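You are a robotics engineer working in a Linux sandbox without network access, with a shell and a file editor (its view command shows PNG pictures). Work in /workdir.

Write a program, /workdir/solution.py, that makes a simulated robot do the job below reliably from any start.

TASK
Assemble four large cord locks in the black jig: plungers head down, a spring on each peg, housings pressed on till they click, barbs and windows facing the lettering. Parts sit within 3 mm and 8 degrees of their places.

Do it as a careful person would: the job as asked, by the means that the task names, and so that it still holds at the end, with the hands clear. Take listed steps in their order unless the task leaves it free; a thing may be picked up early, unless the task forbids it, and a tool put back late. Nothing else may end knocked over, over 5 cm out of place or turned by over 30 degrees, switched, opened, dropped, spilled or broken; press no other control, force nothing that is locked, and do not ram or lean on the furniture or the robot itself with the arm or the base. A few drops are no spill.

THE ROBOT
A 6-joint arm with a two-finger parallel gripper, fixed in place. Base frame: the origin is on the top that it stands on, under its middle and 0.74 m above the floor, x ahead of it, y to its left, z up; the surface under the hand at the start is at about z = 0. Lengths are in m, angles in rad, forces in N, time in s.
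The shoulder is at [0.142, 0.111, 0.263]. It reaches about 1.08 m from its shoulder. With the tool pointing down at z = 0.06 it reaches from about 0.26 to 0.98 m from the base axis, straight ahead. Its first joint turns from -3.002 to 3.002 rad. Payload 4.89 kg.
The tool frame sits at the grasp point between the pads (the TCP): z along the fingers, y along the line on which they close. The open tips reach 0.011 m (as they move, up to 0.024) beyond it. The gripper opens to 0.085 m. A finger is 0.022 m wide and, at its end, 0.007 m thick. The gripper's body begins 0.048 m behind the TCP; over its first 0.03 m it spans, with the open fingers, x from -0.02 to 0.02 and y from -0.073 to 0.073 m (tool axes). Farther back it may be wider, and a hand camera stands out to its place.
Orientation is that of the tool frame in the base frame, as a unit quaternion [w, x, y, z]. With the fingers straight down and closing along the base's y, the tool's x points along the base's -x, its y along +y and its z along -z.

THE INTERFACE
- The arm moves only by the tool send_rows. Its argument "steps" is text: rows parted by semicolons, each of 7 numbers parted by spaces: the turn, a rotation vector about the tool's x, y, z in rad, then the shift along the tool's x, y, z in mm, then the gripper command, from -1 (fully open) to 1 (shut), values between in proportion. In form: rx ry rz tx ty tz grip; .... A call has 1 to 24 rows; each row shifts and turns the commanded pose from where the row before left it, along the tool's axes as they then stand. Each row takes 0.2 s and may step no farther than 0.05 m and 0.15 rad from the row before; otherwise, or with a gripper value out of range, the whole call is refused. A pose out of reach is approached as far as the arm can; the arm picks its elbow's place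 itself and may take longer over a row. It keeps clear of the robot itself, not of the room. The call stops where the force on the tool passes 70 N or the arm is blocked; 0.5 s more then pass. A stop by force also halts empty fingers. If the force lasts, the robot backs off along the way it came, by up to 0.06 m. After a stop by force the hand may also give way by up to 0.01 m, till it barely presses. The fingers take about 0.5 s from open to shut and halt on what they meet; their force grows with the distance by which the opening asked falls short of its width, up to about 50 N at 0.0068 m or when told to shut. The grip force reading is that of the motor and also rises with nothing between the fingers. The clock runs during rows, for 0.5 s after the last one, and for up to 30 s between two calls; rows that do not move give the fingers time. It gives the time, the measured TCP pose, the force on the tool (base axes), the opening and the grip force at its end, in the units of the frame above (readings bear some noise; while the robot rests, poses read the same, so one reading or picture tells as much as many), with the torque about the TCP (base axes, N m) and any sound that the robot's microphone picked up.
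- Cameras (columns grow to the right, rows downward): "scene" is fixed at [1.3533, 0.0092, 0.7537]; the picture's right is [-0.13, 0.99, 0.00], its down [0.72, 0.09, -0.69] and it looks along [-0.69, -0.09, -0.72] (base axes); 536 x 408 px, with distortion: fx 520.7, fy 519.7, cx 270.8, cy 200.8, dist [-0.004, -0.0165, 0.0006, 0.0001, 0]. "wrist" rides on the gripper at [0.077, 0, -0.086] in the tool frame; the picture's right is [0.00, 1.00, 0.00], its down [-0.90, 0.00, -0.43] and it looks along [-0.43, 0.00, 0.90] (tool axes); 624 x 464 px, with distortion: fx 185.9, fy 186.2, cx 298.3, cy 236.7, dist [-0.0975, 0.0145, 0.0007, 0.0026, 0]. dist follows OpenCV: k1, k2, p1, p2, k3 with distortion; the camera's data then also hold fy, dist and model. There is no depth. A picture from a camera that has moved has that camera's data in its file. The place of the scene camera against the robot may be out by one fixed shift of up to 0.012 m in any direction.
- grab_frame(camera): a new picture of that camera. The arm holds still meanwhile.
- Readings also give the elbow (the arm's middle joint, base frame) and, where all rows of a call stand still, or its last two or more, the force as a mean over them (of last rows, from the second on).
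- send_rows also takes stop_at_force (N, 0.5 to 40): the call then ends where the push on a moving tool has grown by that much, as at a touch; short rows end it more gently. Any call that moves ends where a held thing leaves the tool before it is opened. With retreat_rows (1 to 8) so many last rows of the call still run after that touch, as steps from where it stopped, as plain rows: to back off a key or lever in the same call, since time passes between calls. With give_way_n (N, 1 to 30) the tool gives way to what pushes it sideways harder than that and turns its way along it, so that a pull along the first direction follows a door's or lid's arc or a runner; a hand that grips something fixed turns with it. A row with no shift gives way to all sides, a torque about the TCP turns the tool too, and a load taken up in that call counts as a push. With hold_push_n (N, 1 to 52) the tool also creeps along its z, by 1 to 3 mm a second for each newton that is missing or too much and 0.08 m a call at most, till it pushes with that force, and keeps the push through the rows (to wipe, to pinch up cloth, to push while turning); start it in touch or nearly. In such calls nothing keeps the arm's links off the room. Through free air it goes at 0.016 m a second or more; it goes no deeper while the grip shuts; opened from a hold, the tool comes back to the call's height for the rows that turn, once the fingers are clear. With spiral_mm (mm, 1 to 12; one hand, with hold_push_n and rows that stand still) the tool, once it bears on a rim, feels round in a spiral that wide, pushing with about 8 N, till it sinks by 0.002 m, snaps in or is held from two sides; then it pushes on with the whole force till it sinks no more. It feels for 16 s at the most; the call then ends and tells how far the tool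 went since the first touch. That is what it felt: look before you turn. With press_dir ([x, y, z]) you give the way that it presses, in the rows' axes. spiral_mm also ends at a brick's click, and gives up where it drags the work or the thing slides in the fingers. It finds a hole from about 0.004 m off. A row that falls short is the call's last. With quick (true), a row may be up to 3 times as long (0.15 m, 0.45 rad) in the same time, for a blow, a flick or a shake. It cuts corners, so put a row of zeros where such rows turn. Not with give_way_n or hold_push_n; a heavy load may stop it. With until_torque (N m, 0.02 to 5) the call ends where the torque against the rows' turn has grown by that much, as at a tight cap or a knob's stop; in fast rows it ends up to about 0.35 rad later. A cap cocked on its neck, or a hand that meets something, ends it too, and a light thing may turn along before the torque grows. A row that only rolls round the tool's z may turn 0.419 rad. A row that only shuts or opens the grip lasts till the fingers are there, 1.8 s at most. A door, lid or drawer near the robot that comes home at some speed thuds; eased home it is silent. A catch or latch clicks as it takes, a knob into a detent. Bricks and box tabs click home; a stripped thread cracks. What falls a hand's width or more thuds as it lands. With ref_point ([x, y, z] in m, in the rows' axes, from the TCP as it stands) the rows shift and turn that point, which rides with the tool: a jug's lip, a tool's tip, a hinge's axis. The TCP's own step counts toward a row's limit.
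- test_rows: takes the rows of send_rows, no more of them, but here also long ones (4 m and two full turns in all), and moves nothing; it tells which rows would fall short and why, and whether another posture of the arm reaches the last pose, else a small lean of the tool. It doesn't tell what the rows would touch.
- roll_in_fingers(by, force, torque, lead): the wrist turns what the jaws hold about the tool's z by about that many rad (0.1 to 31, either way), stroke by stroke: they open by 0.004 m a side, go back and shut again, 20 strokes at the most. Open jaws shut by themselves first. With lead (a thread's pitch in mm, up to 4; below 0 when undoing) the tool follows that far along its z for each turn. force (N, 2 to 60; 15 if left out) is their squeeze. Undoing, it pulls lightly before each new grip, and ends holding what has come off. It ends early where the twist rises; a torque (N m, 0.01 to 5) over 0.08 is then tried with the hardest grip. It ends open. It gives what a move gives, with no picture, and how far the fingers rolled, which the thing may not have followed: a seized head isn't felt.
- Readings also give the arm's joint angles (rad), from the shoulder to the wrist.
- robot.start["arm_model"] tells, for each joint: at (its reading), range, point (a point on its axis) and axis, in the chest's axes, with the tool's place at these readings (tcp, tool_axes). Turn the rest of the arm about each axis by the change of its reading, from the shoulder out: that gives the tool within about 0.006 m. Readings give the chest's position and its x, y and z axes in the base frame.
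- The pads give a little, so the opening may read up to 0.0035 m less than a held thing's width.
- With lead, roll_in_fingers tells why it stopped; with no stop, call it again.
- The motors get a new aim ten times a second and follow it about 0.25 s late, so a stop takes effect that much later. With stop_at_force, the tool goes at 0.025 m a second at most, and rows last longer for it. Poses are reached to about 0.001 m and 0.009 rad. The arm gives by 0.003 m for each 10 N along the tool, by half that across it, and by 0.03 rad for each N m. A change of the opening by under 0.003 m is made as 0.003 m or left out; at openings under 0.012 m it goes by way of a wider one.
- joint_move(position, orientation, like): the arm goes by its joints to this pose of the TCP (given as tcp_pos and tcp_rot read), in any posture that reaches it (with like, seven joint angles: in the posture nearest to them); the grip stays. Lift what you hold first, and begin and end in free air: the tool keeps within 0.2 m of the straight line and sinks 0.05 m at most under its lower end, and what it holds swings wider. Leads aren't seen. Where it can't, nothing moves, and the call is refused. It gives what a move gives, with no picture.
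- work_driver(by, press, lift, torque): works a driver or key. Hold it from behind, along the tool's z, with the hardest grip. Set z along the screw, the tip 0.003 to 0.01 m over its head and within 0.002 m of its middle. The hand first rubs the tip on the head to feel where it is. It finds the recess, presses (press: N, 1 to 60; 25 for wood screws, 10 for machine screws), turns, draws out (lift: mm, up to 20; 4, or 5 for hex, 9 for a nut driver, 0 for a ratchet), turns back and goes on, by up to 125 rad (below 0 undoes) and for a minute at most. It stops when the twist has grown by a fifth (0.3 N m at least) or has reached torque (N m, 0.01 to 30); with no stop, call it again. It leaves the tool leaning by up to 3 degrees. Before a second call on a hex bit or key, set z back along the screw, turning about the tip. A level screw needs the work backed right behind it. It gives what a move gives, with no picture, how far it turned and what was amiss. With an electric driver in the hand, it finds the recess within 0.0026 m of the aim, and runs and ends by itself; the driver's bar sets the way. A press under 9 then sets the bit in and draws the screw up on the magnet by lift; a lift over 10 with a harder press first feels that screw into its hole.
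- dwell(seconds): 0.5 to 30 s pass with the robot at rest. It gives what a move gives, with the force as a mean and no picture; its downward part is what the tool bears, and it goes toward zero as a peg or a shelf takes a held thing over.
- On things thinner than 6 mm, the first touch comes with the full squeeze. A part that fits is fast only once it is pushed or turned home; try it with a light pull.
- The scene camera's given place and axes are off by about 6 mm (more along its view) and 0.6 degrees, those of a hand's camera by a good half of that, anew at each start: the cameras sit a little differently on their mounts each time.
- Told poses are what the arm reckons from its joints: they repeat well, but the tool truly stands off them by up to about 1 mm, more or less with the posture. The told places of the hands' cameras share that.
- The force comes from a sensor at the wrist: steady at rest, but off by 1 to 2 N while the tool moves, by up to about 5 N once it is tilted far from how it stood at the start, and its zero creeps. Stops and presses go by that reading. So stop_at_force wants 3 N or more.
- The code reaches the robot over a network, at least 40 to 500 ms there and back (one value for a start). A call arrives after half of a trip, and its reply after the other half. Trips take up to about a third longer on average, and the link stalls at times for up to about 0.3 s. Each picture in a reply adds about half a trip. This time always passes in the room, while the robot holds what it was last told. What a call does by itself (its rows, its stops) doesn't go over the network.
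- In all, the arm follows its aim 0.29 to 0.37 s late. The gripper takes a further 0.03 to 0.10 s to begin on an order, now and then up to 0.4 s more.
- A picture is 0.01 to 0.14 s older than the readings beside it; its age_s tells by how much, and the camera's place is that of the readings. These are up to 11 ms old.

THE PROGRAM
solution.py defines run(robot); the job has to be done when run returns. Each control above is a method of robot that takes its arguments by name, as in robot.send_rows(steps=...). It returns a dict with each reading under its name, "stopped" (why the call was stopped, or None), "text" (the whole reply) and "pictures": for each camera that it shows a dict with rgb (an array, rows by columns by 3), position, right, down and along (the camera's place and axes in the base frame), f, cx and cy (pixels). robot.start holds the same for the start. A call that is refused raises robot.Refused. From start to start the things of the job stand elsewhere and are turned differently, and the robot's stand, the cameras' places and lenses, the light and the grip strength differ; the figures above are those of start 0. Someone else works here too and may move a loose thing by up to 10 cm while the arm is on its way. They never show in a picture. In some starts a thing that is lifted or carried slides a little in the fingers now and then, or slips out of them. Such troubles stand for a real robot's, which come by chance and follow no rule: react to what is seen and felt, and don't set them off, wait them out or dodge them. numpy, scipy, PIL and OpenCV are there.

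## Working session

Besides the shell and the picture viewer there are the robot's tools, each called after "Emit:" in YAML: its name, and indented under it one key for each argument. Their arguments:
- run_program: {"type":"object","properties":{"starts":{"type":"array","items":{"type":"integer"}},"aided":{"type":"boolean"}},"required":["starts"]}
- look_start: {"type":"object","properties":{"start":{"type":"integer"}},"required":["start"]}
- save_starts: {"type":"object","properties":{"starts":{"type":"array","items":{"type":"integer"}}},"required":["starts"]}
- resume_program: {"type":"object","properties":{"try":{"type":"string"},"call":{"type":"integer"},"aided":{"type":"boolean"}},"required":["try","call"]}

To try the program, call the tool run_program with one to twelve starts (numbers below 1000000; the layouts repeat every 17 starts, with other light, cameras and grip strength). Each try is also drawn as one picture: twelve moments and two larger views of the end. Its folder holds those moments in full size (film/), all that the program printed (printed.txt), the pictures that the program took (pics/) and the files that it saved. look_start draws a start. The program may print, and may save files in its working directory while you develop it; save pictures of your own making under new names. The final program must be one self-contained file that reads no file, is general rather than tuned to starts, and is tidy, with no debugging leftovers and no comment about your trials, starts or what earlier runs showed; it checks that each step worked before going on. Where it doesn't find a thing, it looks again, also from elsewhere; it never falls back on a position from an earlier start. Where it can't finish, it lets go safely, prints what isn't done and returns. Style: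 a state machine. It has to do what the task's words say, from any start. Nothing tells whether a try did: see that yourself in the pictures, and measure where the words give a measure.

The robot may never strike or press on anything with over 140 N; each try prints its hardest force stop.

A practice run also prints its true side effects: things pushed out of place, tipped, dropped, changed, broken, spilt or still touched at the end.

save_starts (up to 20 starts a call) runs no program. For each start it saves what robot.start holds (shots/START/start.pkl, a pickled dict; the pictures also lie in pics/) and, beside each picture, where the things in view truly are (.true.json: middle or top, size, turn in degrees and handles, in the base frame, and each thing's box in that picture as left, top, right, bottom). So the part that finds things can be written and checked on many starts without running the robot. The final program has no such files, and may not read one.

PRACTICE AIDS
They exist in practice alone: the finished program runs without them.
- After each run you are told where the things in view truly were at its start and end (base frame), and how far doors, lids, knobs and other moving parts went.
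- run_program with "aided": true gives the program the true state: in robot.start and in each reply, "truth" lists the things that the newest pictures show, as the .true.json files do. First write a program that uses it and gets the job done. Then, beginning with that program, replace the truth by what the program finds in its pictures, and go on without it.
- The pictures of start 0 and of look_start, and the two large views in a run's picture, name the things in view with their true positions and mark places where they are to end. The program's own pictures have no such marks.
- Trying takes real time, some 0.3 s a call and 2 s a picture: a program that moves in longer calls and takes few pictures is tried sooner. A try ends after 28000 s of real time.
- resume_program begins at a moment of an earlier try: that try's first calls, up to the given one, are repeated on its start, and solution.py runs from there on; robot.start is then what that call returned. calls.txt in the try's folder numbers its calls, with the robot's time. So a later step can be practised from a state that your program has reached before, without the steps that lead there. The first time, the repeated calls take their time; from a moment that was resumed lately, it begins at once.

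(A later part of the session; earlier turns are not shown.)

View /tmp/m.png

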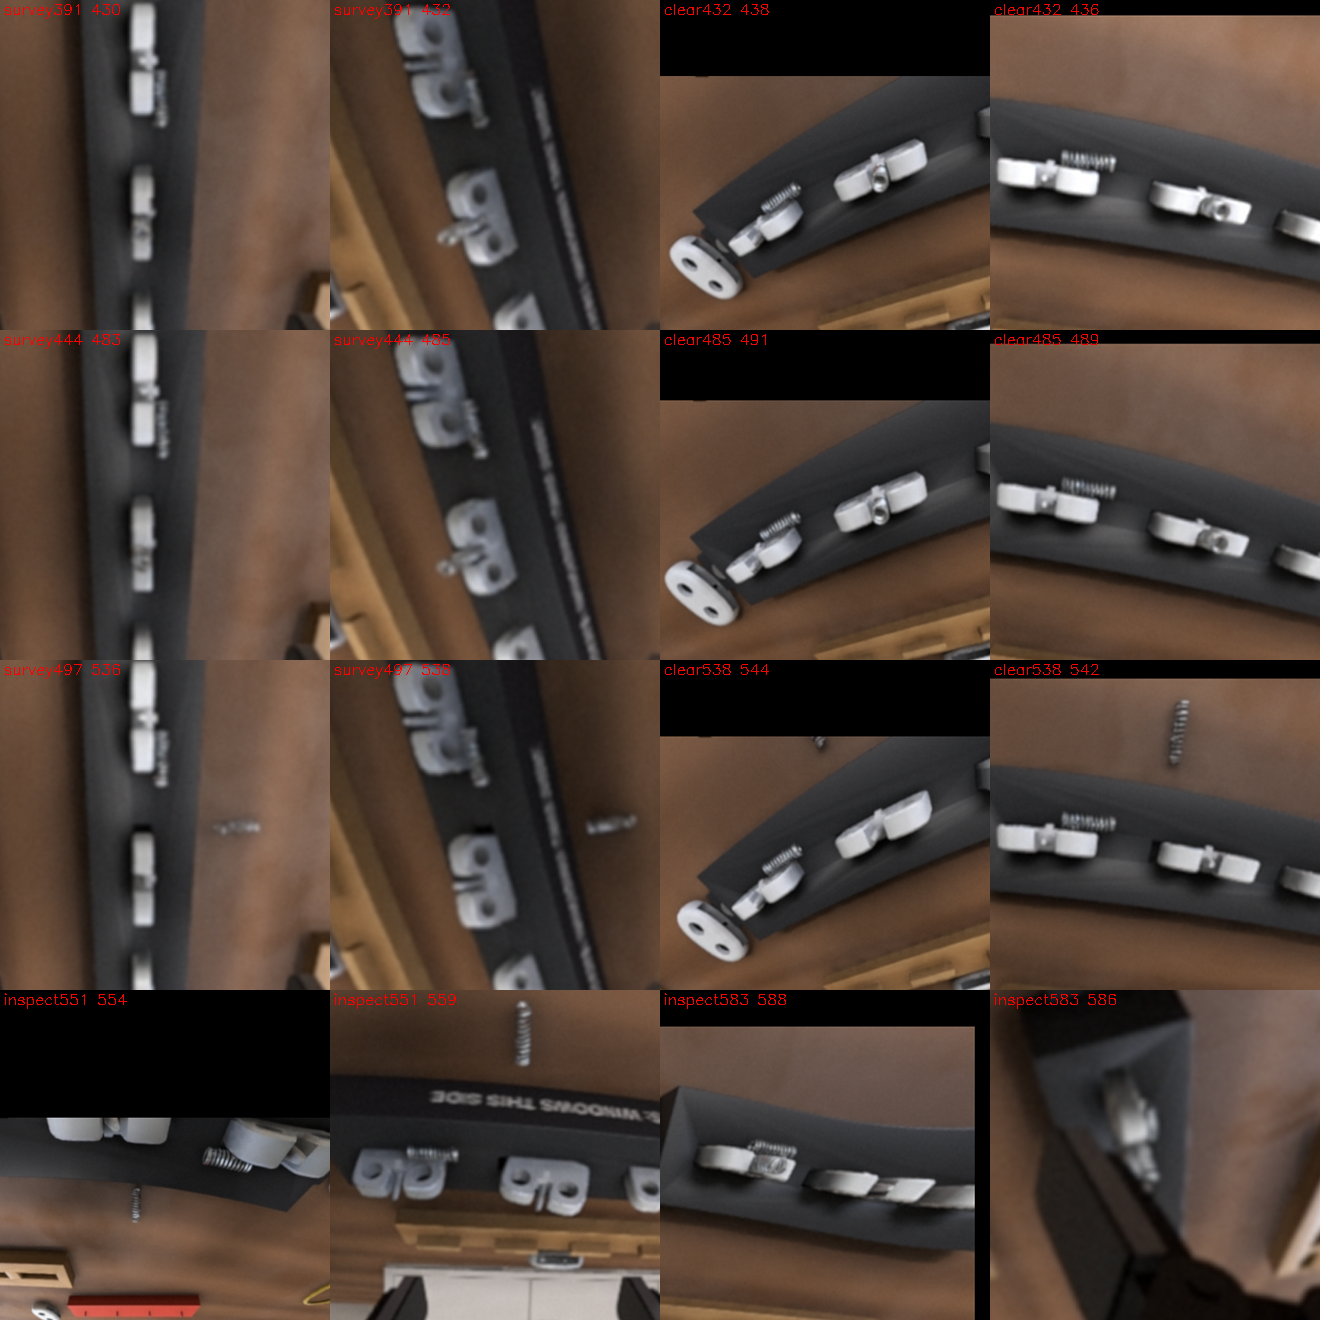

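```bash
cd /workdir; grep -H 'insp spring' runs/0[2-4]*/log.txt | grep -v '23.0 |' | cut -c6-140; ls -d runs/0[2-4]*/log.txt | wc -l
```

```text
024_start45/log.txt: 322  559 insp spring [477.2 478.3 9.0 | 0.0 0.0 0.0] 0.59 lead 2.5 gr 0 true [477 477   9] y76 t0 d[-0.2 -1.3 -0. 
025_start49/log.txt: 269  630 insp spring [477.2 -72.9 9.0 | 0.0 0.0 0.0] 0.60 lead 2.7 gr 0 true [477 -72   9] y-150 t0 d[-0.2  0.9 -0
025_start49/log.txt: 290  678 insp spring [476.8 -52.8 9.0 | 0.0 0.0 0.0] 0.55 lead 2.7 gr 0 true [477 -52   9] y-170 t0 d[ 0.2  0.8 -0
025_start49/log.txt: 314  734 insp spring [477.6 -52.7 9.0 | 0.0 0.0 0.0] 0.58 lead 2.7 gr 0 true [478 -52   9] y165 t0 d[ 0.4  0.7 -0.
025_start49/log.txt: 336  788 insp spring [477.8 -31.5 9.0 | 0.0 0.0 0.0] 0.57 lead 2.7 gr 0 true [478 -31   9] y165 t0 d[ 0.2  0.5 -0.
025_start49/log.txt: 358  839 insp spring [498.0 -30.8 9.0 | 0.0 0.0 0.0] 0.63 lead 2.7 gr 0 true [498 -30   9] y156 t0 d[ 0.   0.8 -0.
025_start49/log.txt: 380  890 insp spring [498.7 -31.7 9.0 | 0.0 0.0 0.0] 0.58 lead 2.7 gr 0 true [499 -31   9] y136 t0 d[ 0.3  0.7 -0.
025_start49/log.txt: 402  942 insp spring [498.0 -10.2 9.0 | 0.0 0.0 0.0] 0.65 lead 2.7 gr 0 true [498  -9   9] y124 t0 d[-0.   1.2 -0.
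025_start49/log.txt: 424  992 insp spring [520.0 -10.6 9.0 | 0.0 0.0 0.0] 0.63 lead 2.7 gr 0 true [520 -10   9] y124 t0 d[ 0.   0.6 -0.
025_start49/log.txt: 450 1050 insp spring [540.3 -10.1 9.0 | 0.0 0.0 0.0] 0.64 lead 2.7 gr 0 true [540  -9   9] y122 t0 d[-0.3  1.1 -0.
025_start49/log.txt: 472 1102 insp spring [540.6 -10.4 9.0 | 0.0 0.0 0.0] 0.63 lead 2.7 gr 0 true [540 -10   9] y122 t0 d[-0.6  0.4 -0.
025_start49/log.txt: 493 1152 insp spring [540.0 10.6 9.0 | 0.0 0.0 0.0] 0.63 lead 2.7 gr 0 true [540  11   9] y122 t0 d[-0.   0.4 -0. 
025_start49/log.txt: 514 1202 insp spring [561.8 10.8 9.0 | 0.0 0.0 0.0] 0.59 lead 2.7 gr 0 true [562  12   9] y121 t0 d[ 0.2  1.2 -0. 
025_start49/log.txt: 535 1252 insp spring [561.2 10.0 9.0 | 0.0 0.0 0.0] 0.65 lead 2.7 gr 0 true [561  11   9] y120 t0 d[-0.2  1.  -0. 
025_start49/log.txt: 556 1302 insp spring [561.2 31.2 9.0 | 0.0 0.0 0.0] 0.63 lead 2.7 gr 0 true [561  32   9] y120 t0 d[-0.2  0.8 -0. 
025_start49/log.txt: 581 1360 insp spring [582.7 31.8 9.0 | 0.0 0.0 0.0] 0.63 lead 2.7 gr 0 true [583  33   9] y121 t0 d[ 0.3  1.2 -0. 
025_start49/log.txt: 603 1412 insp spring [603.6 32.1 9.0 | 0.0 0.0 0.0] 0.62 lead 2.7 gr 0 true [603  33   9] y121 t0 d[-0.6  0.9 -0. 
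025_start49/log.txt: 625 1464 insp spring [624.5 31.5 9.0 | 0.0 0.0 0.0] 0.60 lead 2.7 gr 0 true [624  32   9] y120 t0 d[-0.5  0.5 -0. 
025_start49/log.txt: 647 1515 insp spring [645.7 32.8 9.0 | 0.0 0.0 0.0] 0.58 lead 2.7 gr 0 true [645  34   9] y120 t0 d[-0.7  1.2 -0. 
025_start49/log.txt: 668 1565 insp spring [666.3 31.3 9.0 | 0.0 0.0 0.0] 0.58 lead 2.7 gr 0 true [666  32   9] y120 t0 d[-0.3  0.7 -0. 
025_start49/log.txt: 689 1614 insp spring [687.8 10.6 9.0 | 0.0 0.0 0.0] 0.59 lead 2.7 gr 0 true [688  11   9] y120 t0 d[ 0.2  0.4 -0. 
025_start49/log.txt: 712 1669 insp spring [687.4 10.1 9.0 | 0.0 0.0 0.0] 0.62 lead 2.7 gr 0 true [687  11   9] y120 t0 d[-0.4  0.9 -0. 
025_start49/log.txt: 734 1720 insp spring [708.6 11.5 9.0 | 0.0 0.0 0.0] 0.60 lead 2.7 gr 0 true [709  12   9] y120 t0 d[ 0.4  0.5 -0. 
025_start49/log.txt: 757 1773 insp spring [708.5 10.1 9.0 | 0.0 0.0 0.0] 0.58 lead 2.7 gr 0 true [708  11   9] y120 t0 d[-0.5  0.9 -0. 
025_start49/log.txt: 778 1822 insp spring [729.8 10.9 9.0 | 0.0 0.0 0.0] 0.60 lead 2.7 gr 0 true [730  12   9] y121 t0 d[ 0.2  1.1 -0. 
025_start49/log.txt: 803 1878 insp spring [729.0 10.5 9.0 | 0.0 0.0 0.0] 0.65 lead 2.7 gr 0 true [729  11   9] y121 t0 d[-0.   0.5 -0. 
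025_start49/log.txt: 824 1927 insp spring [750.2 10.6 9.0 | 0.0 0.0 0.0] 0.61 lead 2.7 gr 0 true [750  12   9] y121 t0 d[-0.2  1.4 -0. 
025_start49/log.txt: 846 1977 insp spring [750.5 10.6 9.0 | 0.0 0.0 0.0] 0.60 lead 2.7 gr 0 true [750  12   9] y121 t0 d[-0.5  1.4 -0. 
025_start49/log.txt: 868 2029 insp spring [771.2 11.4 9.0 | 0.0 0.0 0.0] 0.66 lead 2.7 gr 0 true [771  12   9] y121 t0 d[-0.2  0.6 -0. 
025_start49/log.txt: 889 2078 insp spring [772.0 10.4 9.0 | 0.0 0.0 0.0] 0.60 lead 2.7 gr 0 true [772  11   9] y121 t0 d[ 0.   0.6 -0. 
025_start49/log.txt: 910 2127 insp spring [792.7 10.7 9.0 | 0.0 0.0 0.0] 0.62 lead 2.7 gr 0 true [793  12   9] y121 t0 d[ 0.3  1.3 -0. 
025_start49/log.txt: 931 2175 insp spring [792.1 10.2 9.0 | 0.0 0.0 0.0] 0.61 lead 2.7 gr 0 true [792  11   9] y121 t0 d[-0.1  0.8 -0. 
025_start49/log.txt: 952 2224 insp spring [812.8 11.2 9.0 | 0.0 0.0 0.0] 0.66 lead 2.7 gr 0 true [813  12   9] y121 t0 d[ 0.2  0.8 -0. 
025_start49/log.txt: 977 2279 insp spring [813.4 10.3 9.0 | 0.0 0.0 0.0] 0.61 lead 2.7 gr 0 true [813  11   9] y121 t0 d[-0.4  0.7 -0. 
025_start49/log.txt: 998 2327 insp spring [813.2 -9.8 9.0 | 0.0 0.0 0.0] 0.65 lead 2.7 gr 0 true [813  -9   9] y121 t0 d[-0.2  0.8 -0. 
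025_start49/log.txt:1019 2376 insp spring [835.3 -10.5 9.0 | 0.0 0.0 0.0] 0.58 lead 2.7 gr 0 true [835  -9   9] y121 t0 d[-0.3  1.5 -0.
025_start49/log.txt:1040 2425 insp spring [835.0 -10.4 9.0 | 0.0 0.0 0.0] 0.59 lead 2.7 gr 0 true [835  -9   9] y121 t0 d[ 0.   1.4 -0.
025_start49/log.txt:1061 2474 insp spring [856.0 -10.1 9.0 | 0.0 0.0 0.0] 0.59 lead 2.7 gr 0 true [856  -9   9] y121 t0 d[ 0.   1.1 -0.
025_start49/log.txt:1086 2529 insp spring [855.0 -10.3 9.0 | 0.0 0.0 0.0] 0.62 lead 2.7 gr 0 true [855  -9   9] y120 t0 d[-0.   1.3 -0.
025_start49/log.txt:1110 2584 insp spring [877.1 -10.5 9.0 | 0.0 0.0 0.0] 0.59 lead 2.7 gr 0 true [877 -10   9] y121 t0 d[-0.1  0.5 -0.
025_start49/log.txt:1131 2632 insp spring [875.4 -31.6 9.0 | 0.0 0.0 0.0] 0.67 lead 2.7 gr 0 true [875 -31   9] y121 t0 d[-0.4  0.6 -0.
025_start49/log.txt:1152 2681 insp spring [876.1 -52.5 9.0 | 0.0 0.0 0.0] 0.60 lead 2.7 gr 0 true [876 -52   9] y121 t0 d[-0.1  0.5 -0.
025_start49/log.txt:1173 2731 insp spring [876.5 -52.5 9.0 | 0.0 0.0 0.0] 0.61 lead 2.7 gr 0 true [876 -52   9] y121 t0 d[-0.5  0.5 -0.
025_start49/log.txt:1198 2787 insp spring [897.6 -52.3 9.0 | 0.0 0.0 0.0] 0.60 lead 2.7 gr 0 true [898 -51   9] y121 t0 d[ 0.4  1.3 -0.
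025_start49/log.txt:1219 2836 insp spring [897.4 -73.1 9.0 | 0.0 0.0 0.0] 0.59 lead 2.7 gr 0 true [897 -72   9] y120 t0 d[-0.4  1.1 -0.
025_start49/log.txt:1240 2885 insp spring [897.8 -95.4 9.0 | 0.0 0.0 0.0] 0.57 lead 2.7 gr 0 true [898 -94   9] y120 t0 d[ 0.2  1.4 -0.
025_start49/log.txt:1261 2934 insp spring [897.4 -93.7 9.0 | 0.0 0.0 0.0] 0.60 lead 2.7 gr 0 true [897 -93   9] y120 t0 d[-0.4  0.7 -0.
025_start49/log.txt:1282 2984 insp spring [917.7 -94.2 9.0 | 0.0 0.0 0.0] 0.62 lead 2.7 gr 0 true [918 -93   9] y120 t0 d[ 0.3  1.2 -0.
025_start49/log.txt:1303 3033 insp spring [919.1 -94.7 9.0 | 0.0 0.0 0.0] 0.59 lead 2.7 gr 0 true [919 -94   9] y120 t0 d[-0.1  0.7 -0.
025_start49/log.txt:1325 3083 insp spring [918.3 -72.7 9.0 | 0.0 0.0 0.0] 0.60 lead 2.7 gr 0 true [918 -72   9] y120 t0 d[-0.3  0.7 -0.
025_start49/log.txt:1346 3131 insp spring [918.1 -73.5 9.0 | 0.0 0.0 0.0] 0.58 lead 2.7 gr 0 true [918 -72   9] y120 t0 d[-0.1  1.5 -0.
025_start49/log.txt:1367 3181 insp spring [918.1 -52.2 9.0 | 0.0 0.0 0.0] 0.60 lead 2.7 gr 0 true [918 -51   9] y120 t0 d[-0.1  1.2 -0.
025_start49/log.txt:1392 3236 insp spring [918.5 -52.2 9.0 | 0.0 0.0 0.0] 0.59 lead 2.7 gr 0 true [919 -51   9] y120 t0 d[ 0.5  1.2 -0.
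029_start78/log.txt: 440  910 insp spring [633.3 -209.4 2.2 | 165.3 90.0 0.0] 0.83 lead 1.7 gr 0 true [ 633 -209    2] y76 t90 d[-0.3  
029_start78/log.txt: 489 1034 insp spring [645.5 -92.1 2.2 | 55.7 90.0 0.0] 0.79 lead 1.7 gr 0 true [645 -92   2] y146 t90 d[-0.5  0.1 
029_start78/log.txt: 532 1142 insp spring [665.6 -130.2 2.2 | 84.7 90.0 0.0] 0.78 lead 1.7 gr 0 true [ 665 -130    2] y174 t90 d[-0.6  
029_start78/log.txt: 577 1249 insp spring [662.9 -133.8 2.2 | 60.0 90.0 0.0] 0.80 lead 1.7 gr 0 true [ 662 -133    2] y150 t90 d[-0.9  
033_start68/log.txt:  72  168 insp spring [623.5 29.6 2.2 | 48.6 90.0 0.0] 0.80 lead 0.0 gr 0 true [623  30   2] y-41 t90 d[-0.5  0.4 -
033_start68/log.txt:  94  216 insp spring [625.4 20.7 2.2 | 81.0 90.0 0.0] 0.81 lead 0.0 gr 0 true [625  21   2] y-9 t90 d[-0.4  0.3 -0
033_start68/log.txt: 127  288 insp spring [581.9 7.9 2.2 | 96.1 90.0 0.0] 0.81 lead 0.0 gr 0 true [582   8   2] y-174 t90 d[ 0.1  0.1 -
033_start68/log.txt: 136  313 insp spring [582.0 7.9 2.2 | 96.2 90.0 0.0] 0.79 lead 0.0 gr 0 true [582   8   2] y-174 t90 d[ 0.   0.1 -
033_start68/log.txt: 162  367 insp spring [552.7 71.6 2.2 | 13.1 90.0 0.0] 0.81 lead 0.0 gr 0 true [553  72   2] y-77 t90 d[ 0.3  0.4 -
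033_start68/log.txt: 193  431 insp spring [622.4 49.8 2.2 | 87.2 90.0 0.0] 0.81 lead 0.0 gr 0 true [622  50   2] y-3 t90 d[-0.4  0.2 -0
033_start68/log.txt: 203  458 insp spring [622.4 49.8 2.2 | 86.9 90.0 0.0] 0.81 lead 0.0 gr 0 true [622  50   2] y-3 t90 d[-0.4  0.2 -0
033_start68/log.txt: 224  504 insp spring [623.4 56.5 2.2 | 87.9 90.0 0.0] 0.82 lead 0.0 gr 0 true [623  56   2] y-1 t90 d[-0.4 -0.5 -0
033_start68/log.txt: 245  550 insp spring [622.4 56.6 2.2 | 85.8 90.0 0.0] 0.82 lead 0.0 gr 0 true [622  57   2] y-5 t90 d[-0.4  0.4 -0
033_start68/log.txt: 255  576 insp spring [622.4 56.6 2.2 | 85.6 90.0 0.0] 0.81 lead 0.0 gr 0 true [622  57   2] y-5 t90 d[-0.4  0.4 -0
033_start68/log.txt: 282  632 insp spring [623.2 67.5 2.2 | 94.7 90.0 0.0] 0.81 lead 0.0 gr 0 true [623  67   2] y5 t90 d[-0.2 -0.5 -0.
033_start68/log.txt: 313  694 insp spring [643.2 71.1 2.2 | 170.9 90.0 0.0] 0.80 lead 0.0 gr 0 true [643  71   2] y81 t90 d[-0.2 -0.1 -
033_start68/log.txt: 321  712 insp spring [643.3 71.1 2.2 | 171.0 90.0 0.0] 0.81 lead 0.0 gr 0 true [643  71   2] y81 t90 d[-0.3 -0.1 -
033_start68/log.txt: 353  778 insp spring [665.0 91.5 2.2 | 79.5 90.0 0.0] 0.81 lead 0.0 gr 0 true [665  91   2] y-10 t90 d[-0.  -0.5 -
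033_start68/log.txt: 415  918 insp spring [579.3 50.8 2.2 | 59.4 90.0 0.0] 0.79 lead 0.0 gr 0 true [579  51   2] y-31 t90 d[-0.3  0.2 -
034_start76/log.txt:  77  165 insp spring [540.3 48.6 2.2 | 51.9 90.0 0.0] 0.77 lead 0.0 gr 0 true [540  49   2] y141 t90 d[-0.3  0.4 -
034_start76/log.txt: 102  212 insp spring [540.7 46.7 2.2 | 57.6 90.0 0.0] 0.79 lead 0.0 gr 0 true [540  47   2] y147 t90 d[-0.7  0.3 -
034_start76/log.txt: 129  266 insp spring [518.1 46.7 2.2 | 16.2 90.0 0.0] 0.79 lead 0.0 gr 0 true [518  47   2] y106 t90 d[-0.1  0.3 -
034_start76/log.txt: 158  322 insp spring [581.5 47.9 2.2 | 90.0 90.0 0.0] 0.78 lead 0.0 gr 0 true [581  49   2] y179 t90 d[-0.5  1.1 -
034_start76/log.txt: 186  382 insp spring [644.5 68.2 2.2 | 111.9 90.0 0.0] 0.78 lead 0.0 gr 0 true [644  69   2] y21 t90 d[-0.5  0.8 -
034_start76/log.txt: 215  436 insp spring [646.7 67.9 2.2 | 110.5 90.0 0.0] 0.77 lead 0.0 gr 0 true [646  68   2] y19 t90 d[-0.7  0.1 -
034_start76/log.txt: 242  490 insp spring [623.3 48.3 2.2 | 124.5 90.0 0.0] 0.78 lead 0.0 gr 0 true [623  49   2] y34 t90 d[-0.3  0.7 -
034_start76/log.txt: 270  546 insp spring [623.1 68.1 2.2 | 95.4 90.0 0.0] 0.78 lead 0.0 gr 0 true [622  69   2] y-175 t90 d[-1.1  0.9 
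034_start76/log.txt: 301  606 insp spring [581.1 90.3 2.2 | 121.9 90.0 0.0] 0.78 lead 0.0 gr 0 true [581  91   2] y-148 t90 d[-0.1  0.7
034_start76/log.txt: 333  667 insp spring [540.1 47.6 2.2 | 90.9 90.0 0.0] 0.77 lead 0.0 gr 0 true [540  48   2] y-180 t90 d[-0.1  0.4 
034_start76/log.txt: 362  723 insp spring [602.7 69.1 2.2 | 65.8 90.0 0.0] 0.79 lead 0.0 gr 0 true [602  70   2] y155 t90 d[-0.7  0.9 -
034_start76/log.txt: 392  786 insp spring [561.1 89.5 2.2 | 70.2 90.0 0.0] 0.79 lead 0.0 gr 0 true [561  90   2] y-20 t90 d[-0.1  0.5 -
034_start76/log.txt: 420  840 insp spring [624.2 111.1 2.2 | 170.2 90.0 0.0] 0.81 lead 0.0 gr 0 true [624 111   2] y-100 t90 d[-0.2 -0.
034_start76/log.txt: 457  909 insp spring [539.4 68.0 2.2 | 102.8 90.0 0.0] 0.76 lead 0.0 gr 0 true [539  68   2] y12 t90 d[-0.4  0.  -
034_start76/log.txt: 487  969 insp spring [665.8 48.7 2.2 | 49.6 90.0 0.0] 0.78 lead 0.0 gr 0 true [665  49   2] y-40 t90 d[-0.8  0.3 -
034_start76/log.txt: 518 1030 insp spring [623.0 68.6 2.2 | 108.4 90.0 0.0] 0.76 lead 0.0 gr 0 true [622  69   2] y18 t90 d[-1.   0.4 -
034_start76/log.txt: 545 1087 insp spring [539.3 89.4 2.2 | 57.0 90.0 0.0] 0.78 lead 0.0 gr 0 true [539  90   2] y146 t90 d[-0.3  0.6 -
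034_start76/log.txt: 575 1144 insp spring [539.5 88.1 2.2 | -6.0 90.0 0.0] 0.80 lead 0.0 gr 0 true [539  88   2] y84 t90 d[-0.5 -0.1 -0
034_start76/log.txt: 602 1197 insp spring [644.2 69.3 2.2 | 151.9 90.0 0.0] 0.78 lead 0.0 gr 0 true [644  70   2] y62 t90 d[-0.2  0.7 -
034_start76/log.txt: 631 1254 insp spring [581.9 111.8 2.2 | 62.5 90.0 0.0] 0.81 lead 0.0 gr 0 true [581 112   2] y-28 t90 d[-0.9  0.2 
034_start76/log.txt: 660 1313 insp spring [665.0 89.7 2.2 | 139.0 90.0 0.0] 0.77 lead 0.0 gr 0 true [665  90   2] y48 t90 d[ 0.   0.3 -
034_start76/log.txt: 691 1374 insp spring [562.0 47.0 2.2 | 77.2 90.0 0.0] 0.79 lead 0.0 gr 0 true [562  47   2] y-13 t90 d[-0.  -0.  -
034_start76/log.txt: 718 1430 insp spring [518.7 47.6 2.2 | 114.3 90.0 0.0] 0.78 lead 0.0 gr 0 true [518  48   2] y23 t90 d[-0.7  0.4 -
034_start76/log.txt: 746 1485 insp spring [602.3 46.6 2.2 | 67.4 90.0 0.0] 0.78 lead 0.0 gr 0 true [602  47   2] y157 t90 d[-0.3  0.4 -
034_start76/log.txt: 774 1540 insp spring [665.4 68.2 2.2 | 47.2 90.0 0.0] 0.77 lead 0.0 gr 0 true [665  69   2] y137 t90 d[-0.4  0.8 -
034_start76/log.txt: 799 1586 insp spring [667.7 67.7 2.2 | 46.0 90.0 0.0] 0.77 lead 0.0 gr 0 true [667  68   2] y-44 t90 d[-0.7  0.3 -
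034_start76/log.txt: 826 1639 insp spring [602.5 48.3 2.2 | 52.9 90.0 0.0] 0.77 lead 0.0 gr 0 true [602  49   2] y-37 t90 d[-0.5  0.7 -
034_start76/log.txt: 859 1703 insp spring [560.7 90.4 2.2 | 156.1 90.0 0.0] 0.79 lead 0.0 gr 0 true [560  91   2] y-115 t90 d[-0.7  0.6
034_start76/log.txt: 886 1756 insp spring [623.3 111.1 2.2 | 110.4 90.0 0.0] 0.75 lead 0.0 gr 0 true [623 112   2] y-160 t90 d[-0.3  0.
034_start76/log.txt: 914 1814 insp spring [645.0 68.2 2.2 | 71.8 90.0 0.0] 0.79 lead 0.0 gr 0 true [644  69   2] y-19 t90 d[-1.   0.8 -
034_start76/log.txt: 948 1883 insp spring [560.8 89.4 2.2 | 89.6 90.0 0.0] 0.77 lead 0.0 gr 0 true [560  90   2] y179 t90 d[-0.8  0.6 -
034_start76/log.txt: 976 1940 insp spring [538.1 89.4 2.2 | 94.8 90.0 0.0] 0.77 lead 0.0 gr 0 true [538  90   2] y4 t90 d[-0.1  0.6 -0.
034_start76/log.txt:1010 2008 insp spring [582.3 69.1 2.2 | 94.0 90.0 0.0] 0.78 lead 0.0 gr 0 true [582  69   2] y-176 t90 d[-0.3 -0.1 
034_start76/log.txt:1041 2067 insp spring [624.2 48.6 2.2 | 89.6 90.0 0.0] 0.77 lead 0.0 gr 0 true [624  49   2] y180 t90 d[-0.2  0.4 -
034_start76/log.txt:1070 2124 insp spring [623.3 69.3 2.2 | 121.1 90.0 0.0] 0.77 lead 0.0 gr 0 true [623  70   2] y-149 t90 d[-0.3  0.7
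034_start76/log.txt:1098 2178 insp spring [581.9 90.3 2.2 | 81.4 90.0 0.0] 0.76 lead 0.0 gr 0 true [581  91   2] y171 t90 d[-0.9  0.7 -
039_start103/log.txt: 389  849 insp spring [721.1 -163.9 9.0 | 0.0 0.0 0.0] 0.59 lead 3.0 gr 0 no truth
039_start104/log.txt: 436  858 insp spring [687.9 -119.6 2.2 | 81.2 90.0 0.0] 0.80 lead 2.4 gr 0 no truth
041_start108/log.txt: 306  750 insp spring [482.9 -81.5 2.2 | 37.3 90.0 0.0] 0.72 lead 2.1 gr 0 true [483 -81   2] y127 t90 d[ 0.1  0.5
041_start108/log.txt: 321  788 insp spring [483.4 -41.5 2.2 | 40.0 90.0 0.0] 0.75 lead 2.1 gr 0 true [483 -41   2] y129 t90 d[-0.4  0.5
041_start108/log.txt: 336  826 insp spring [483.9 -3.5 2.2 | 39.4 90.0 0.0] 0.76 lead 2.1 gr 0 true [484  -3   2] y130 t90 d[ 0.1  0.5 
042_start112/log.txt: 418  862 insp spring [534.7 -156.2 16.2 | 137.3 90.0 0.0] 0.79 lead 3.0 gr 14 no truth
042_start112/log.txt: 455  947 insp spring [534.2 -158.0 16.2 | -42.3 90.0 0.0] 0.76 lead 3.0 gr 14 no truth
042_start112/log.txt: 478 1004 insp spring [553.9 -69.6 2.2 | -0.1 90.0 0.0] 0.77 lead 3.0 gr 0 no truth
042_start112/log.txt: 518 1096 insp spring [550.8 -48.4 2.2 | 169.7 90.0 0.0] 0.80 lead 3.0 gr 0 no truth
042_start112/log.txt: 560 1194 insp spring [589.3 -202.2 2.2 | 65.0 90.0 0.0] 0.77 lead 3.0 gr 0 no truth
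042_start112/log.txt: 598 1284 insp spring [516.3 -196.0 2.2 | 91.5 90.0 0.0] 0.79 lead 3.0 gr 0 no truth
042_start112/log.txt: 637 1378 insp spring [509.9 -196.2 2.2 | 97.6 90.0 0.0] 0.79 lead 3.0 gr 0 no truth
042_start113/log.txt: 338  665 insp spring [433.3 514.0 16.2 | 163.4 90.0 0.0] 0.70 lead 3.0 gr 14 no truth
042_start113/log.txt: 360  719 insp spring [370.9 572.1 2.2 | 79.8 90.0 0.0] 0.80 lead 3.0 gr 0 no truth
042_start113/log.txt: 438  882 insp spring [513.8 387.5 24.2 | 49.5 90.0 0.0] 0.77 lead 3.0 gr 22 no truth
042_start113/log.txt: 491 1000 insp spring [513.9 387.4 24.2 | 48.3 90.0 0.0] 0.75 lead 3.0 gr 22 no truth
042_start113/log.txt: 544 1118 insp spring [513.4 387.7 24.2 | 46.8 90.0 0.0] 0.78 lead 3.0 gr 22 no truth
042_start113/log.txt: 559 1153 insp spring [510.6 431.5 2.2 | 141.2 90.0 0.0] 0.76 lead 2.2 gr 0 no truth
65
```

```bash
cd /workdir && grep -v 'there True' runs/042_start112/log.txt | cut -c1-170 | head -130
```

```text
   0    0 == find_jig None None
  10   13 == calibrate None None
  41   77 jig [702.1 -244.7 0.0 | 180.0 0.0 0.0] mount [0.8 1.0 1.3 | -0.0 -0.1 -0.0] [('s', 0.9), ('s', 0.9), ('s', 0.9), ('s', 0.9), ('h', 0.91), ('h', 0.82), ('h', 0.8
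  48  123 insp plunger [919.6 -303.2 10.9 | -108.9 0.0 0.0] 0.83 lead 1.4 gr 0 no truth
  48  123 == fit 0 plunger
  48  123 pick w6.5 o18.5 tilt 0 camz 0.00 held [0.0 0.0 27.5 | 0.0 0.0 180.0] under 14.2
  71  166 seated plunger True [-0.1 0.4 0.2 | -0.1 -0.3 1.3] 0.76 lead 2.2 no truth
  77  178 insp plunger [801.3 -74.3 10.8 | 62.5 0.0 0.0] 0.83 lead 2.4 gr 0 no truth
  77  178 == fit 1 plunger
  77  178 pick w6.5 o18.5 tilt 0 camz 0.00 held [0.0 0.0 27.5 | 0.0 0.0 180.0] under 14.0
  99  223 seated plunger True [-0.4 -0.3 0.2 | 0.1 0.0 -1.5] 0.74 lead 2.5 no truth
 105  235 insp plunger [506.6 -84.0 11.1 | -108.4 0.0 0.0] 0.78 lead 1.7 gr 0 no truth
 105  235 == fit 2 plunger
 105  235 pick w6.5 o18.5 tilt 0 camz 0.00 held [0.0 0.0 27.5 | 0.0 0.0 180.0] under 14.3
 122  279    feel left 5.8 under 33.8 xy [ 0.35 -0.43] F [0.2 0.3 1.2] 
 125  285    feel left 5.4 under 33.4 xy [ 1.15 -0.13] F [0.5 0.1 0.8] 
 128  291    feel left 8.3 under 36.4 xy [-0.15 -0.43] F [0.5 0.2 0.4] 
 134  302    feel left 5.7 under 33.7 xy [ 0.35 -0.03] F [0.1 0.4 1.4] 
 136  307    feel left 5.8 under 33.9 xy [ 0.05 -0.53] F [ 0.4 -0.3  1.3] 
 142  318    feel left 9.7 under 37.7 xy [ 0.95 -0.23] F [ 2.5 -0.2  0.9] 
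 148  328    feel left 9.5 under 37.5 xy [-0.35 -0.03] F [0.1 0.3 0.5] 
 150  332    feel left 10.5 under 38.5 xy [0.65 1.17] F [0.2 0.4 1. ] 
 152  337    feel left 6.0 under 34.0 xy [ 0.05 -0.23] F [ 0.3 -0.2  1. ] 
 152  337 !! fit: the plunger does not go in
 152  337 == recover 2 plunger
 157  350    feel left 9.2 under 18.2 xy [0.51 0.3 ] F [0.4 0.2 0.8] 
 160  354 == survey 2 plunger
 184  396 [('s', 0.9, 635, -160), ('s', 0.9, 597, -159), ('s', 0.9, 559, -157), ('s', 0.9, 521, -155), ('h', 0.83, 846, -70), ('h', 0.9, 858, -310), ('h', 0.85, 854, -197
 198  432 seated plunger False [-0.2 -6.0 -4.9 | 0.4 0.1 1.9] 0.26 lead 0.0 no truth
 198  432 == take_off 2 plunger
 198  432 !! take_off: the plunger does not sit as it should
 198  432 == recover 2 plunger
 200  435 == survey 2 plunger
 223  475 [('s', 0.9, 635, -160), ('s', 0.9, 597, -159), ('s', 0.9, 559, -157), ('s', 0.9, 521, -155), ('h', 0.89, 858, -310), ('h', 0.84, 846, -70), ('h', 0.82, 953, -13
 229  496 insp plunger [596.6 -70.2 11.1 | 180.0 0.0 0.0] 0.75 lead 2.5 gr 0 no truth
 229  496 == fit 2 plunger
 229  496 pick w6.5 o18.5 tilt 0 camz 0.00 held [0.0 0.0 27.5 | 0.0 0.0 180.0] under 14.4
 253  543 seated plunger True [-0.4 0.4 0.2 | -0.0 0.1 1.6] 0.73 lead 2.1 no truth
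 259  554 insp plunger [674.6 -91.4 11.1 | -152.2 0.0 0.0] 0.80 lead 2.0 gr 0 no truth
 259  554 == fit 3 plunger
 259  554 pick w6.5 o18.5 tilt 0 camz 0.00 held [0.0 0.0 27.5 | 0.0 0.0 180.0] under 14.3
 283  600 seated plunger True [-0.2 0.1 0.1 | -0.0 -0.1 -1.5] 0.77 lead 3.0 no truth
 289  608 insp spring [635.0 -160.1 23.0 | -92.6 0.0 0.0] 0.90 lead 3.0 gr 14 no truth
 289  608 == fit 0 spring
 289  608 pick w4.3 o16.3 tilt 0 camz 0.00 held [0.0 0.0 25.2 | 180.0 0.0 180.0] under 24.0
 298  634    feel left 2.6 under 41.0 xy [0.43 0.12] F [ 0.8 -0.1  0.9] 
 309  652    feel left 3.8 under 47.2 xy [-0.12 -0.08] F [0.8 0.3 0.7] 
 311  654 seated spring True [0.0 0.0 0.0 | 180.0 0.0 0.0] 0.00 lead 3.0 no truth
 318  663 insp spring [596.8 -158.5 23.0 | -92.6 0.0 0.0] 0.90 lead 3.0 gr 14 no truth
 318  663 == fit 1 spring
 318  663 pick w4.3 o16.3 tilt 0 camz 0.00 held [0.0 0.0 25.2 | 180.0 0.0 180.0] under 24.0
 333  699    feel left 2.1 under 38.5 xy [ 0.12 -0.06] F [0.8 0.3 1.2] 
 341  712    feel left 3.5 under 47.0 xy [0.37 0.04] F [ 1.  -0.4  1. ] 
 343  715 seated spring True [0.0 0.0 0.0 | 180.0 0.0 0.0] 0.00 lead 3.0 no truth
 350  724 insp spring [559.1 -156.6 23.0 | -92.6 0.0 0.0] 0.90 lead 3.0 gr 14 no truth
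 350  724 == fit 2 spring
 350  724 pick w4.3 o16.3 tilt 0 camz 0.00 held [0.0 0.0 25.2 | 180.0 0.0 180.0] under 24.0
 372  772    feel left 3.5 under 46.9 xy [-0.27 -0.09] F [ 0.  -0.3  1.1] 
 374  774 seated spring True [0.0 0.0 0.0 | 180.0 0.0 0.0] 0.00 lead 3.0 no truth
 381  784 insp spring [521.0 -154.8 23.0 | -92.7 0.0 0.0] 0.90 lead 3.0 gr 14 no truth
 381  784 == fit 3 spring
 381  784 pick w4.3 o16.3 tilt 0 camz 0.00 held [0.0 0.0 25.2 | 180.0 0.0 180.0] under 24.0
 389  802    STOP stopped in row 4: the held thing left the tool; the commanded pose is now the measured one [] w 0.0 None
 389  802 !! fit: the part has slipped from the fingers
 389  802 == recover 3 spring
 394  808 == survey 3 spring
 412  840 [('h', 0.9, 858, -310), ('h', 0.85, 854, -197), ('h', 0.83, 846, -70), ('h', 0.83, 953, -131), ('s', 0.53, 535, -157)]
 418  862 insp spring [534.7 -156.2 16.2 | 137.3 90.0 0.0] 0.79 lead 3.0 gr 14 no truth
 418  862 == move 3 spring
 418  862 pick w4.3 o12.3 tilt 0 camz 0.00 held [-4.2 0.0 23.0 | 0.0 -90.0 0.0] under 15.0
 425  886    feel left 2.4 under 13.9 xy [0.02 0.12] F [ 0.8 -0.5  1. ] 
 426  887    STOP stopped in row 1: the force on the tool passed its limit at 70 N (the readings are from after the stop); the commanded pose is now the measured one [] w
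 426  887 !! move: the spring is not in the fingers as it should be
 426  887 == recover 3 spring
 431  893 == survey 3 spring
 449  926 [('h', 0.9, 858, -310), ('h', 0.84, 846, -70), ('h', 0.87, 854, -197), ('h', 0.83, 953, -131), ('s', 0.51, 534, -158)]
 455  947 insp spring [534.2 -158.0 16.2 | -42.3 90.0 0.0] 0.76 lead 3.0 gr 14 no truth
 455  947 == move 3 spring
 455  947 pick w4.3 o9.8 tilt 0 camz -0.00 held [11.5 -0.0 23.0 | 0.0 -90.0 0.0] under 15.0
 462  968    feel left 2.5 under 13.9 xy [ 0.32 -0.05] F [ 0.7 -0.4  1.2] 
 467  982    feel left 5.7 under 0.6 xy [0.03 0.3 ] F [ 1.1 -0.3  0.9] 
 478 1004 insp spring [553.9 -69.6 2.2 | -0.1 90.0 0.0] 0.77 lead 3.0 gr 0 no truth
 478 1004 == fit 3 spring
 478 1004 pick w4.3 o16.3 tilt 45 camz -0.71 held [6.4 0.0 26.5 | 0.0 -45.0 180.0] under 0.5
 484 1018    feel left 2.6 under -0.0 xy [0.3  0.62] F [0.  0.3 1.5] 
 487 1023    STOP stopped in row 5: the held thing left the tool; the commanded pose is now the measured one [] w 0.0 None
 487 1023 !! fit: the part has slipped from the fingers
 487 1023 == recover 3 spring
 492 1029 == survey 3 spring
 511 1067 [('h', 0.91, 858, -310), ('h', 0.87, 854, -197), ('h', 0.81, 953, -131), ('h', 0.84, 846, -70), ('s', 0.7, 551, -48)]
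 518 1096 insp spring [550.8 -48.4 2.2 | 169.7 90.0 0.0] 0.80 lead 3.0 gr 0 no truth
 518 1096 == fit 3 spring
 518 1096 pick w4.3 o16.3 tilt 55 camz 0.82 held [-6.9 -0.0 26.9 | 0.0 35.0 180.0] under 0.4
 525 1116    feel left 2.5 under -0.1 xy [ 0.37 -0.31] F [-0.5 -0.3  1. ] 
 528 1124    STOP stopped in row 20: the held thing left the tool; the commanded pose is now the measured one [] w 0.0 None
 528 1124 !! fit: the part has slipped from the fingers
 528 1124 == recover 3 spring
 533 1130 == survey 3 spring
 552 1164 [('h', 0.91, 858, -310), ('h', 0.87, 854, -197), ('h', 0.85, 846, -70), ('h', 0.82, 953, -131), ('s', 0.69, 589, -202)]
 560 1194 insp spring [589.3 -202.2 2.2 | 65.0 90.0 0.0] 0.77 lead 3.0 gr 0 no truth
 560 1194 == move 3 spring
 560 1194 pick w4.3 o9.8 tilt 0 camz 0.00 held [2.0 0.0 23.0 | 0.0 -90.0 0.0] under 1.0
 567 1218    feel left 2.4 under -0.2 xy [0.52 0.06] F [ 0.4 -0.6  0.1] 
 568 1219 !! move: the spring is not in the fingers as it should be
 568 1219 == recover 3 spring
 573 1225 == survey 3 spring
 591 1256 [('h', 0.9, 858, -310), ('h', 0.85, 846, -70), ('h', 0.81, 953, -131), ('h', 0.86, 854, -197), ('s', 0.7, 516, -197)]
 598 1284 insp spring [516.3 -196.0 2.2 | 91.5 90.0 0.0] 0.79 lead 3.0 gr 0 no truth
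 598 1284 == fit 3 spring
 598 1284 pick w4.3 o16.3 tilt 45 camz -0.71 held [6.4 -0.0 26.5 | 180.0 45.0 180.0] under 0.5
 604 1307    feel left 2.5 under -0.0 xy [-0.06  0.32] F [ 2.4 -0.6  0.4] 
 606 1310    STOP stopped in row 3: the held thing left the tool; the commanded pose is now the measured one [] w 0.0 None
 606 1310 !! fit: the spring is not in the fingers as it should be
 606 1310 == recover 3 spring
 611 1316 == survey 3 spring
 630 1350 [('h', 0.9, 858, -310), ('h', 0.86, 854, -197), ('h', 0.85, 846, -70), ('h', 0.81, 953, -131), ('s', 0.7, 510, -196)]
 637 1378 insp spring [509.9 -196.2 2.2 | 97.6 90.0 0.0] 0.79 lead 3.0 gr 0 no truth
 637 1378 == fit 3 spring
 637 1378 pick w4.3 o16.3 tilt 45 camz -0.71 held [6.4 0.0 26.5 | 180.0 45.0 180.0] under 0.5
 647 1407    feel left 2.6 under 0.1 xy [-0.36 -0.16] F [ 2.  -0.4 -0.2] 
 657 1431    feel left 2.5 under 28.4 xy [-0.06 -0.49] F [ 2.4 -0.9 -0.1] 
 668 1452    feel left 3.6 under 47.0 xy [0.03 0.07] F [ 0.4 -0.6  1.4] 
 670 1455 seated spring True [0.0 0.0 0.0 | 90.0 0.0 0.0] 0.00 lead 3.0 no truth
 677 1468 insp housing [858.5 -309.8 7.1 | 138.6 0.0 90.0] 0.90 lead 1.8 gr 0 no truth
 677 1468 == move 0 housing
 677 1468 pick w43.2 o55.2 tilt 0 camz -0.00 held [0.0 0.0 16.0 | 90.0 0.0 -90.0] under 1.1
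 691 1512    feel left 6.1 under 0.1 xy [0.44 0.34] F [ 0.4 -0.4  0.5] 
 701 1529 insp housing [746.1 -52.7 7.1 | 119.0 0.0 90.0] 0.91 lead 1.8 gr 0 no truth
 701 1529 == move 0 housing
 701 1529 pick w43.2 o55.2 tilt 55 camz 0.82 held [-6.5 0.0 17.5 | 90.0 0.0 -145.0] under 0.8
```

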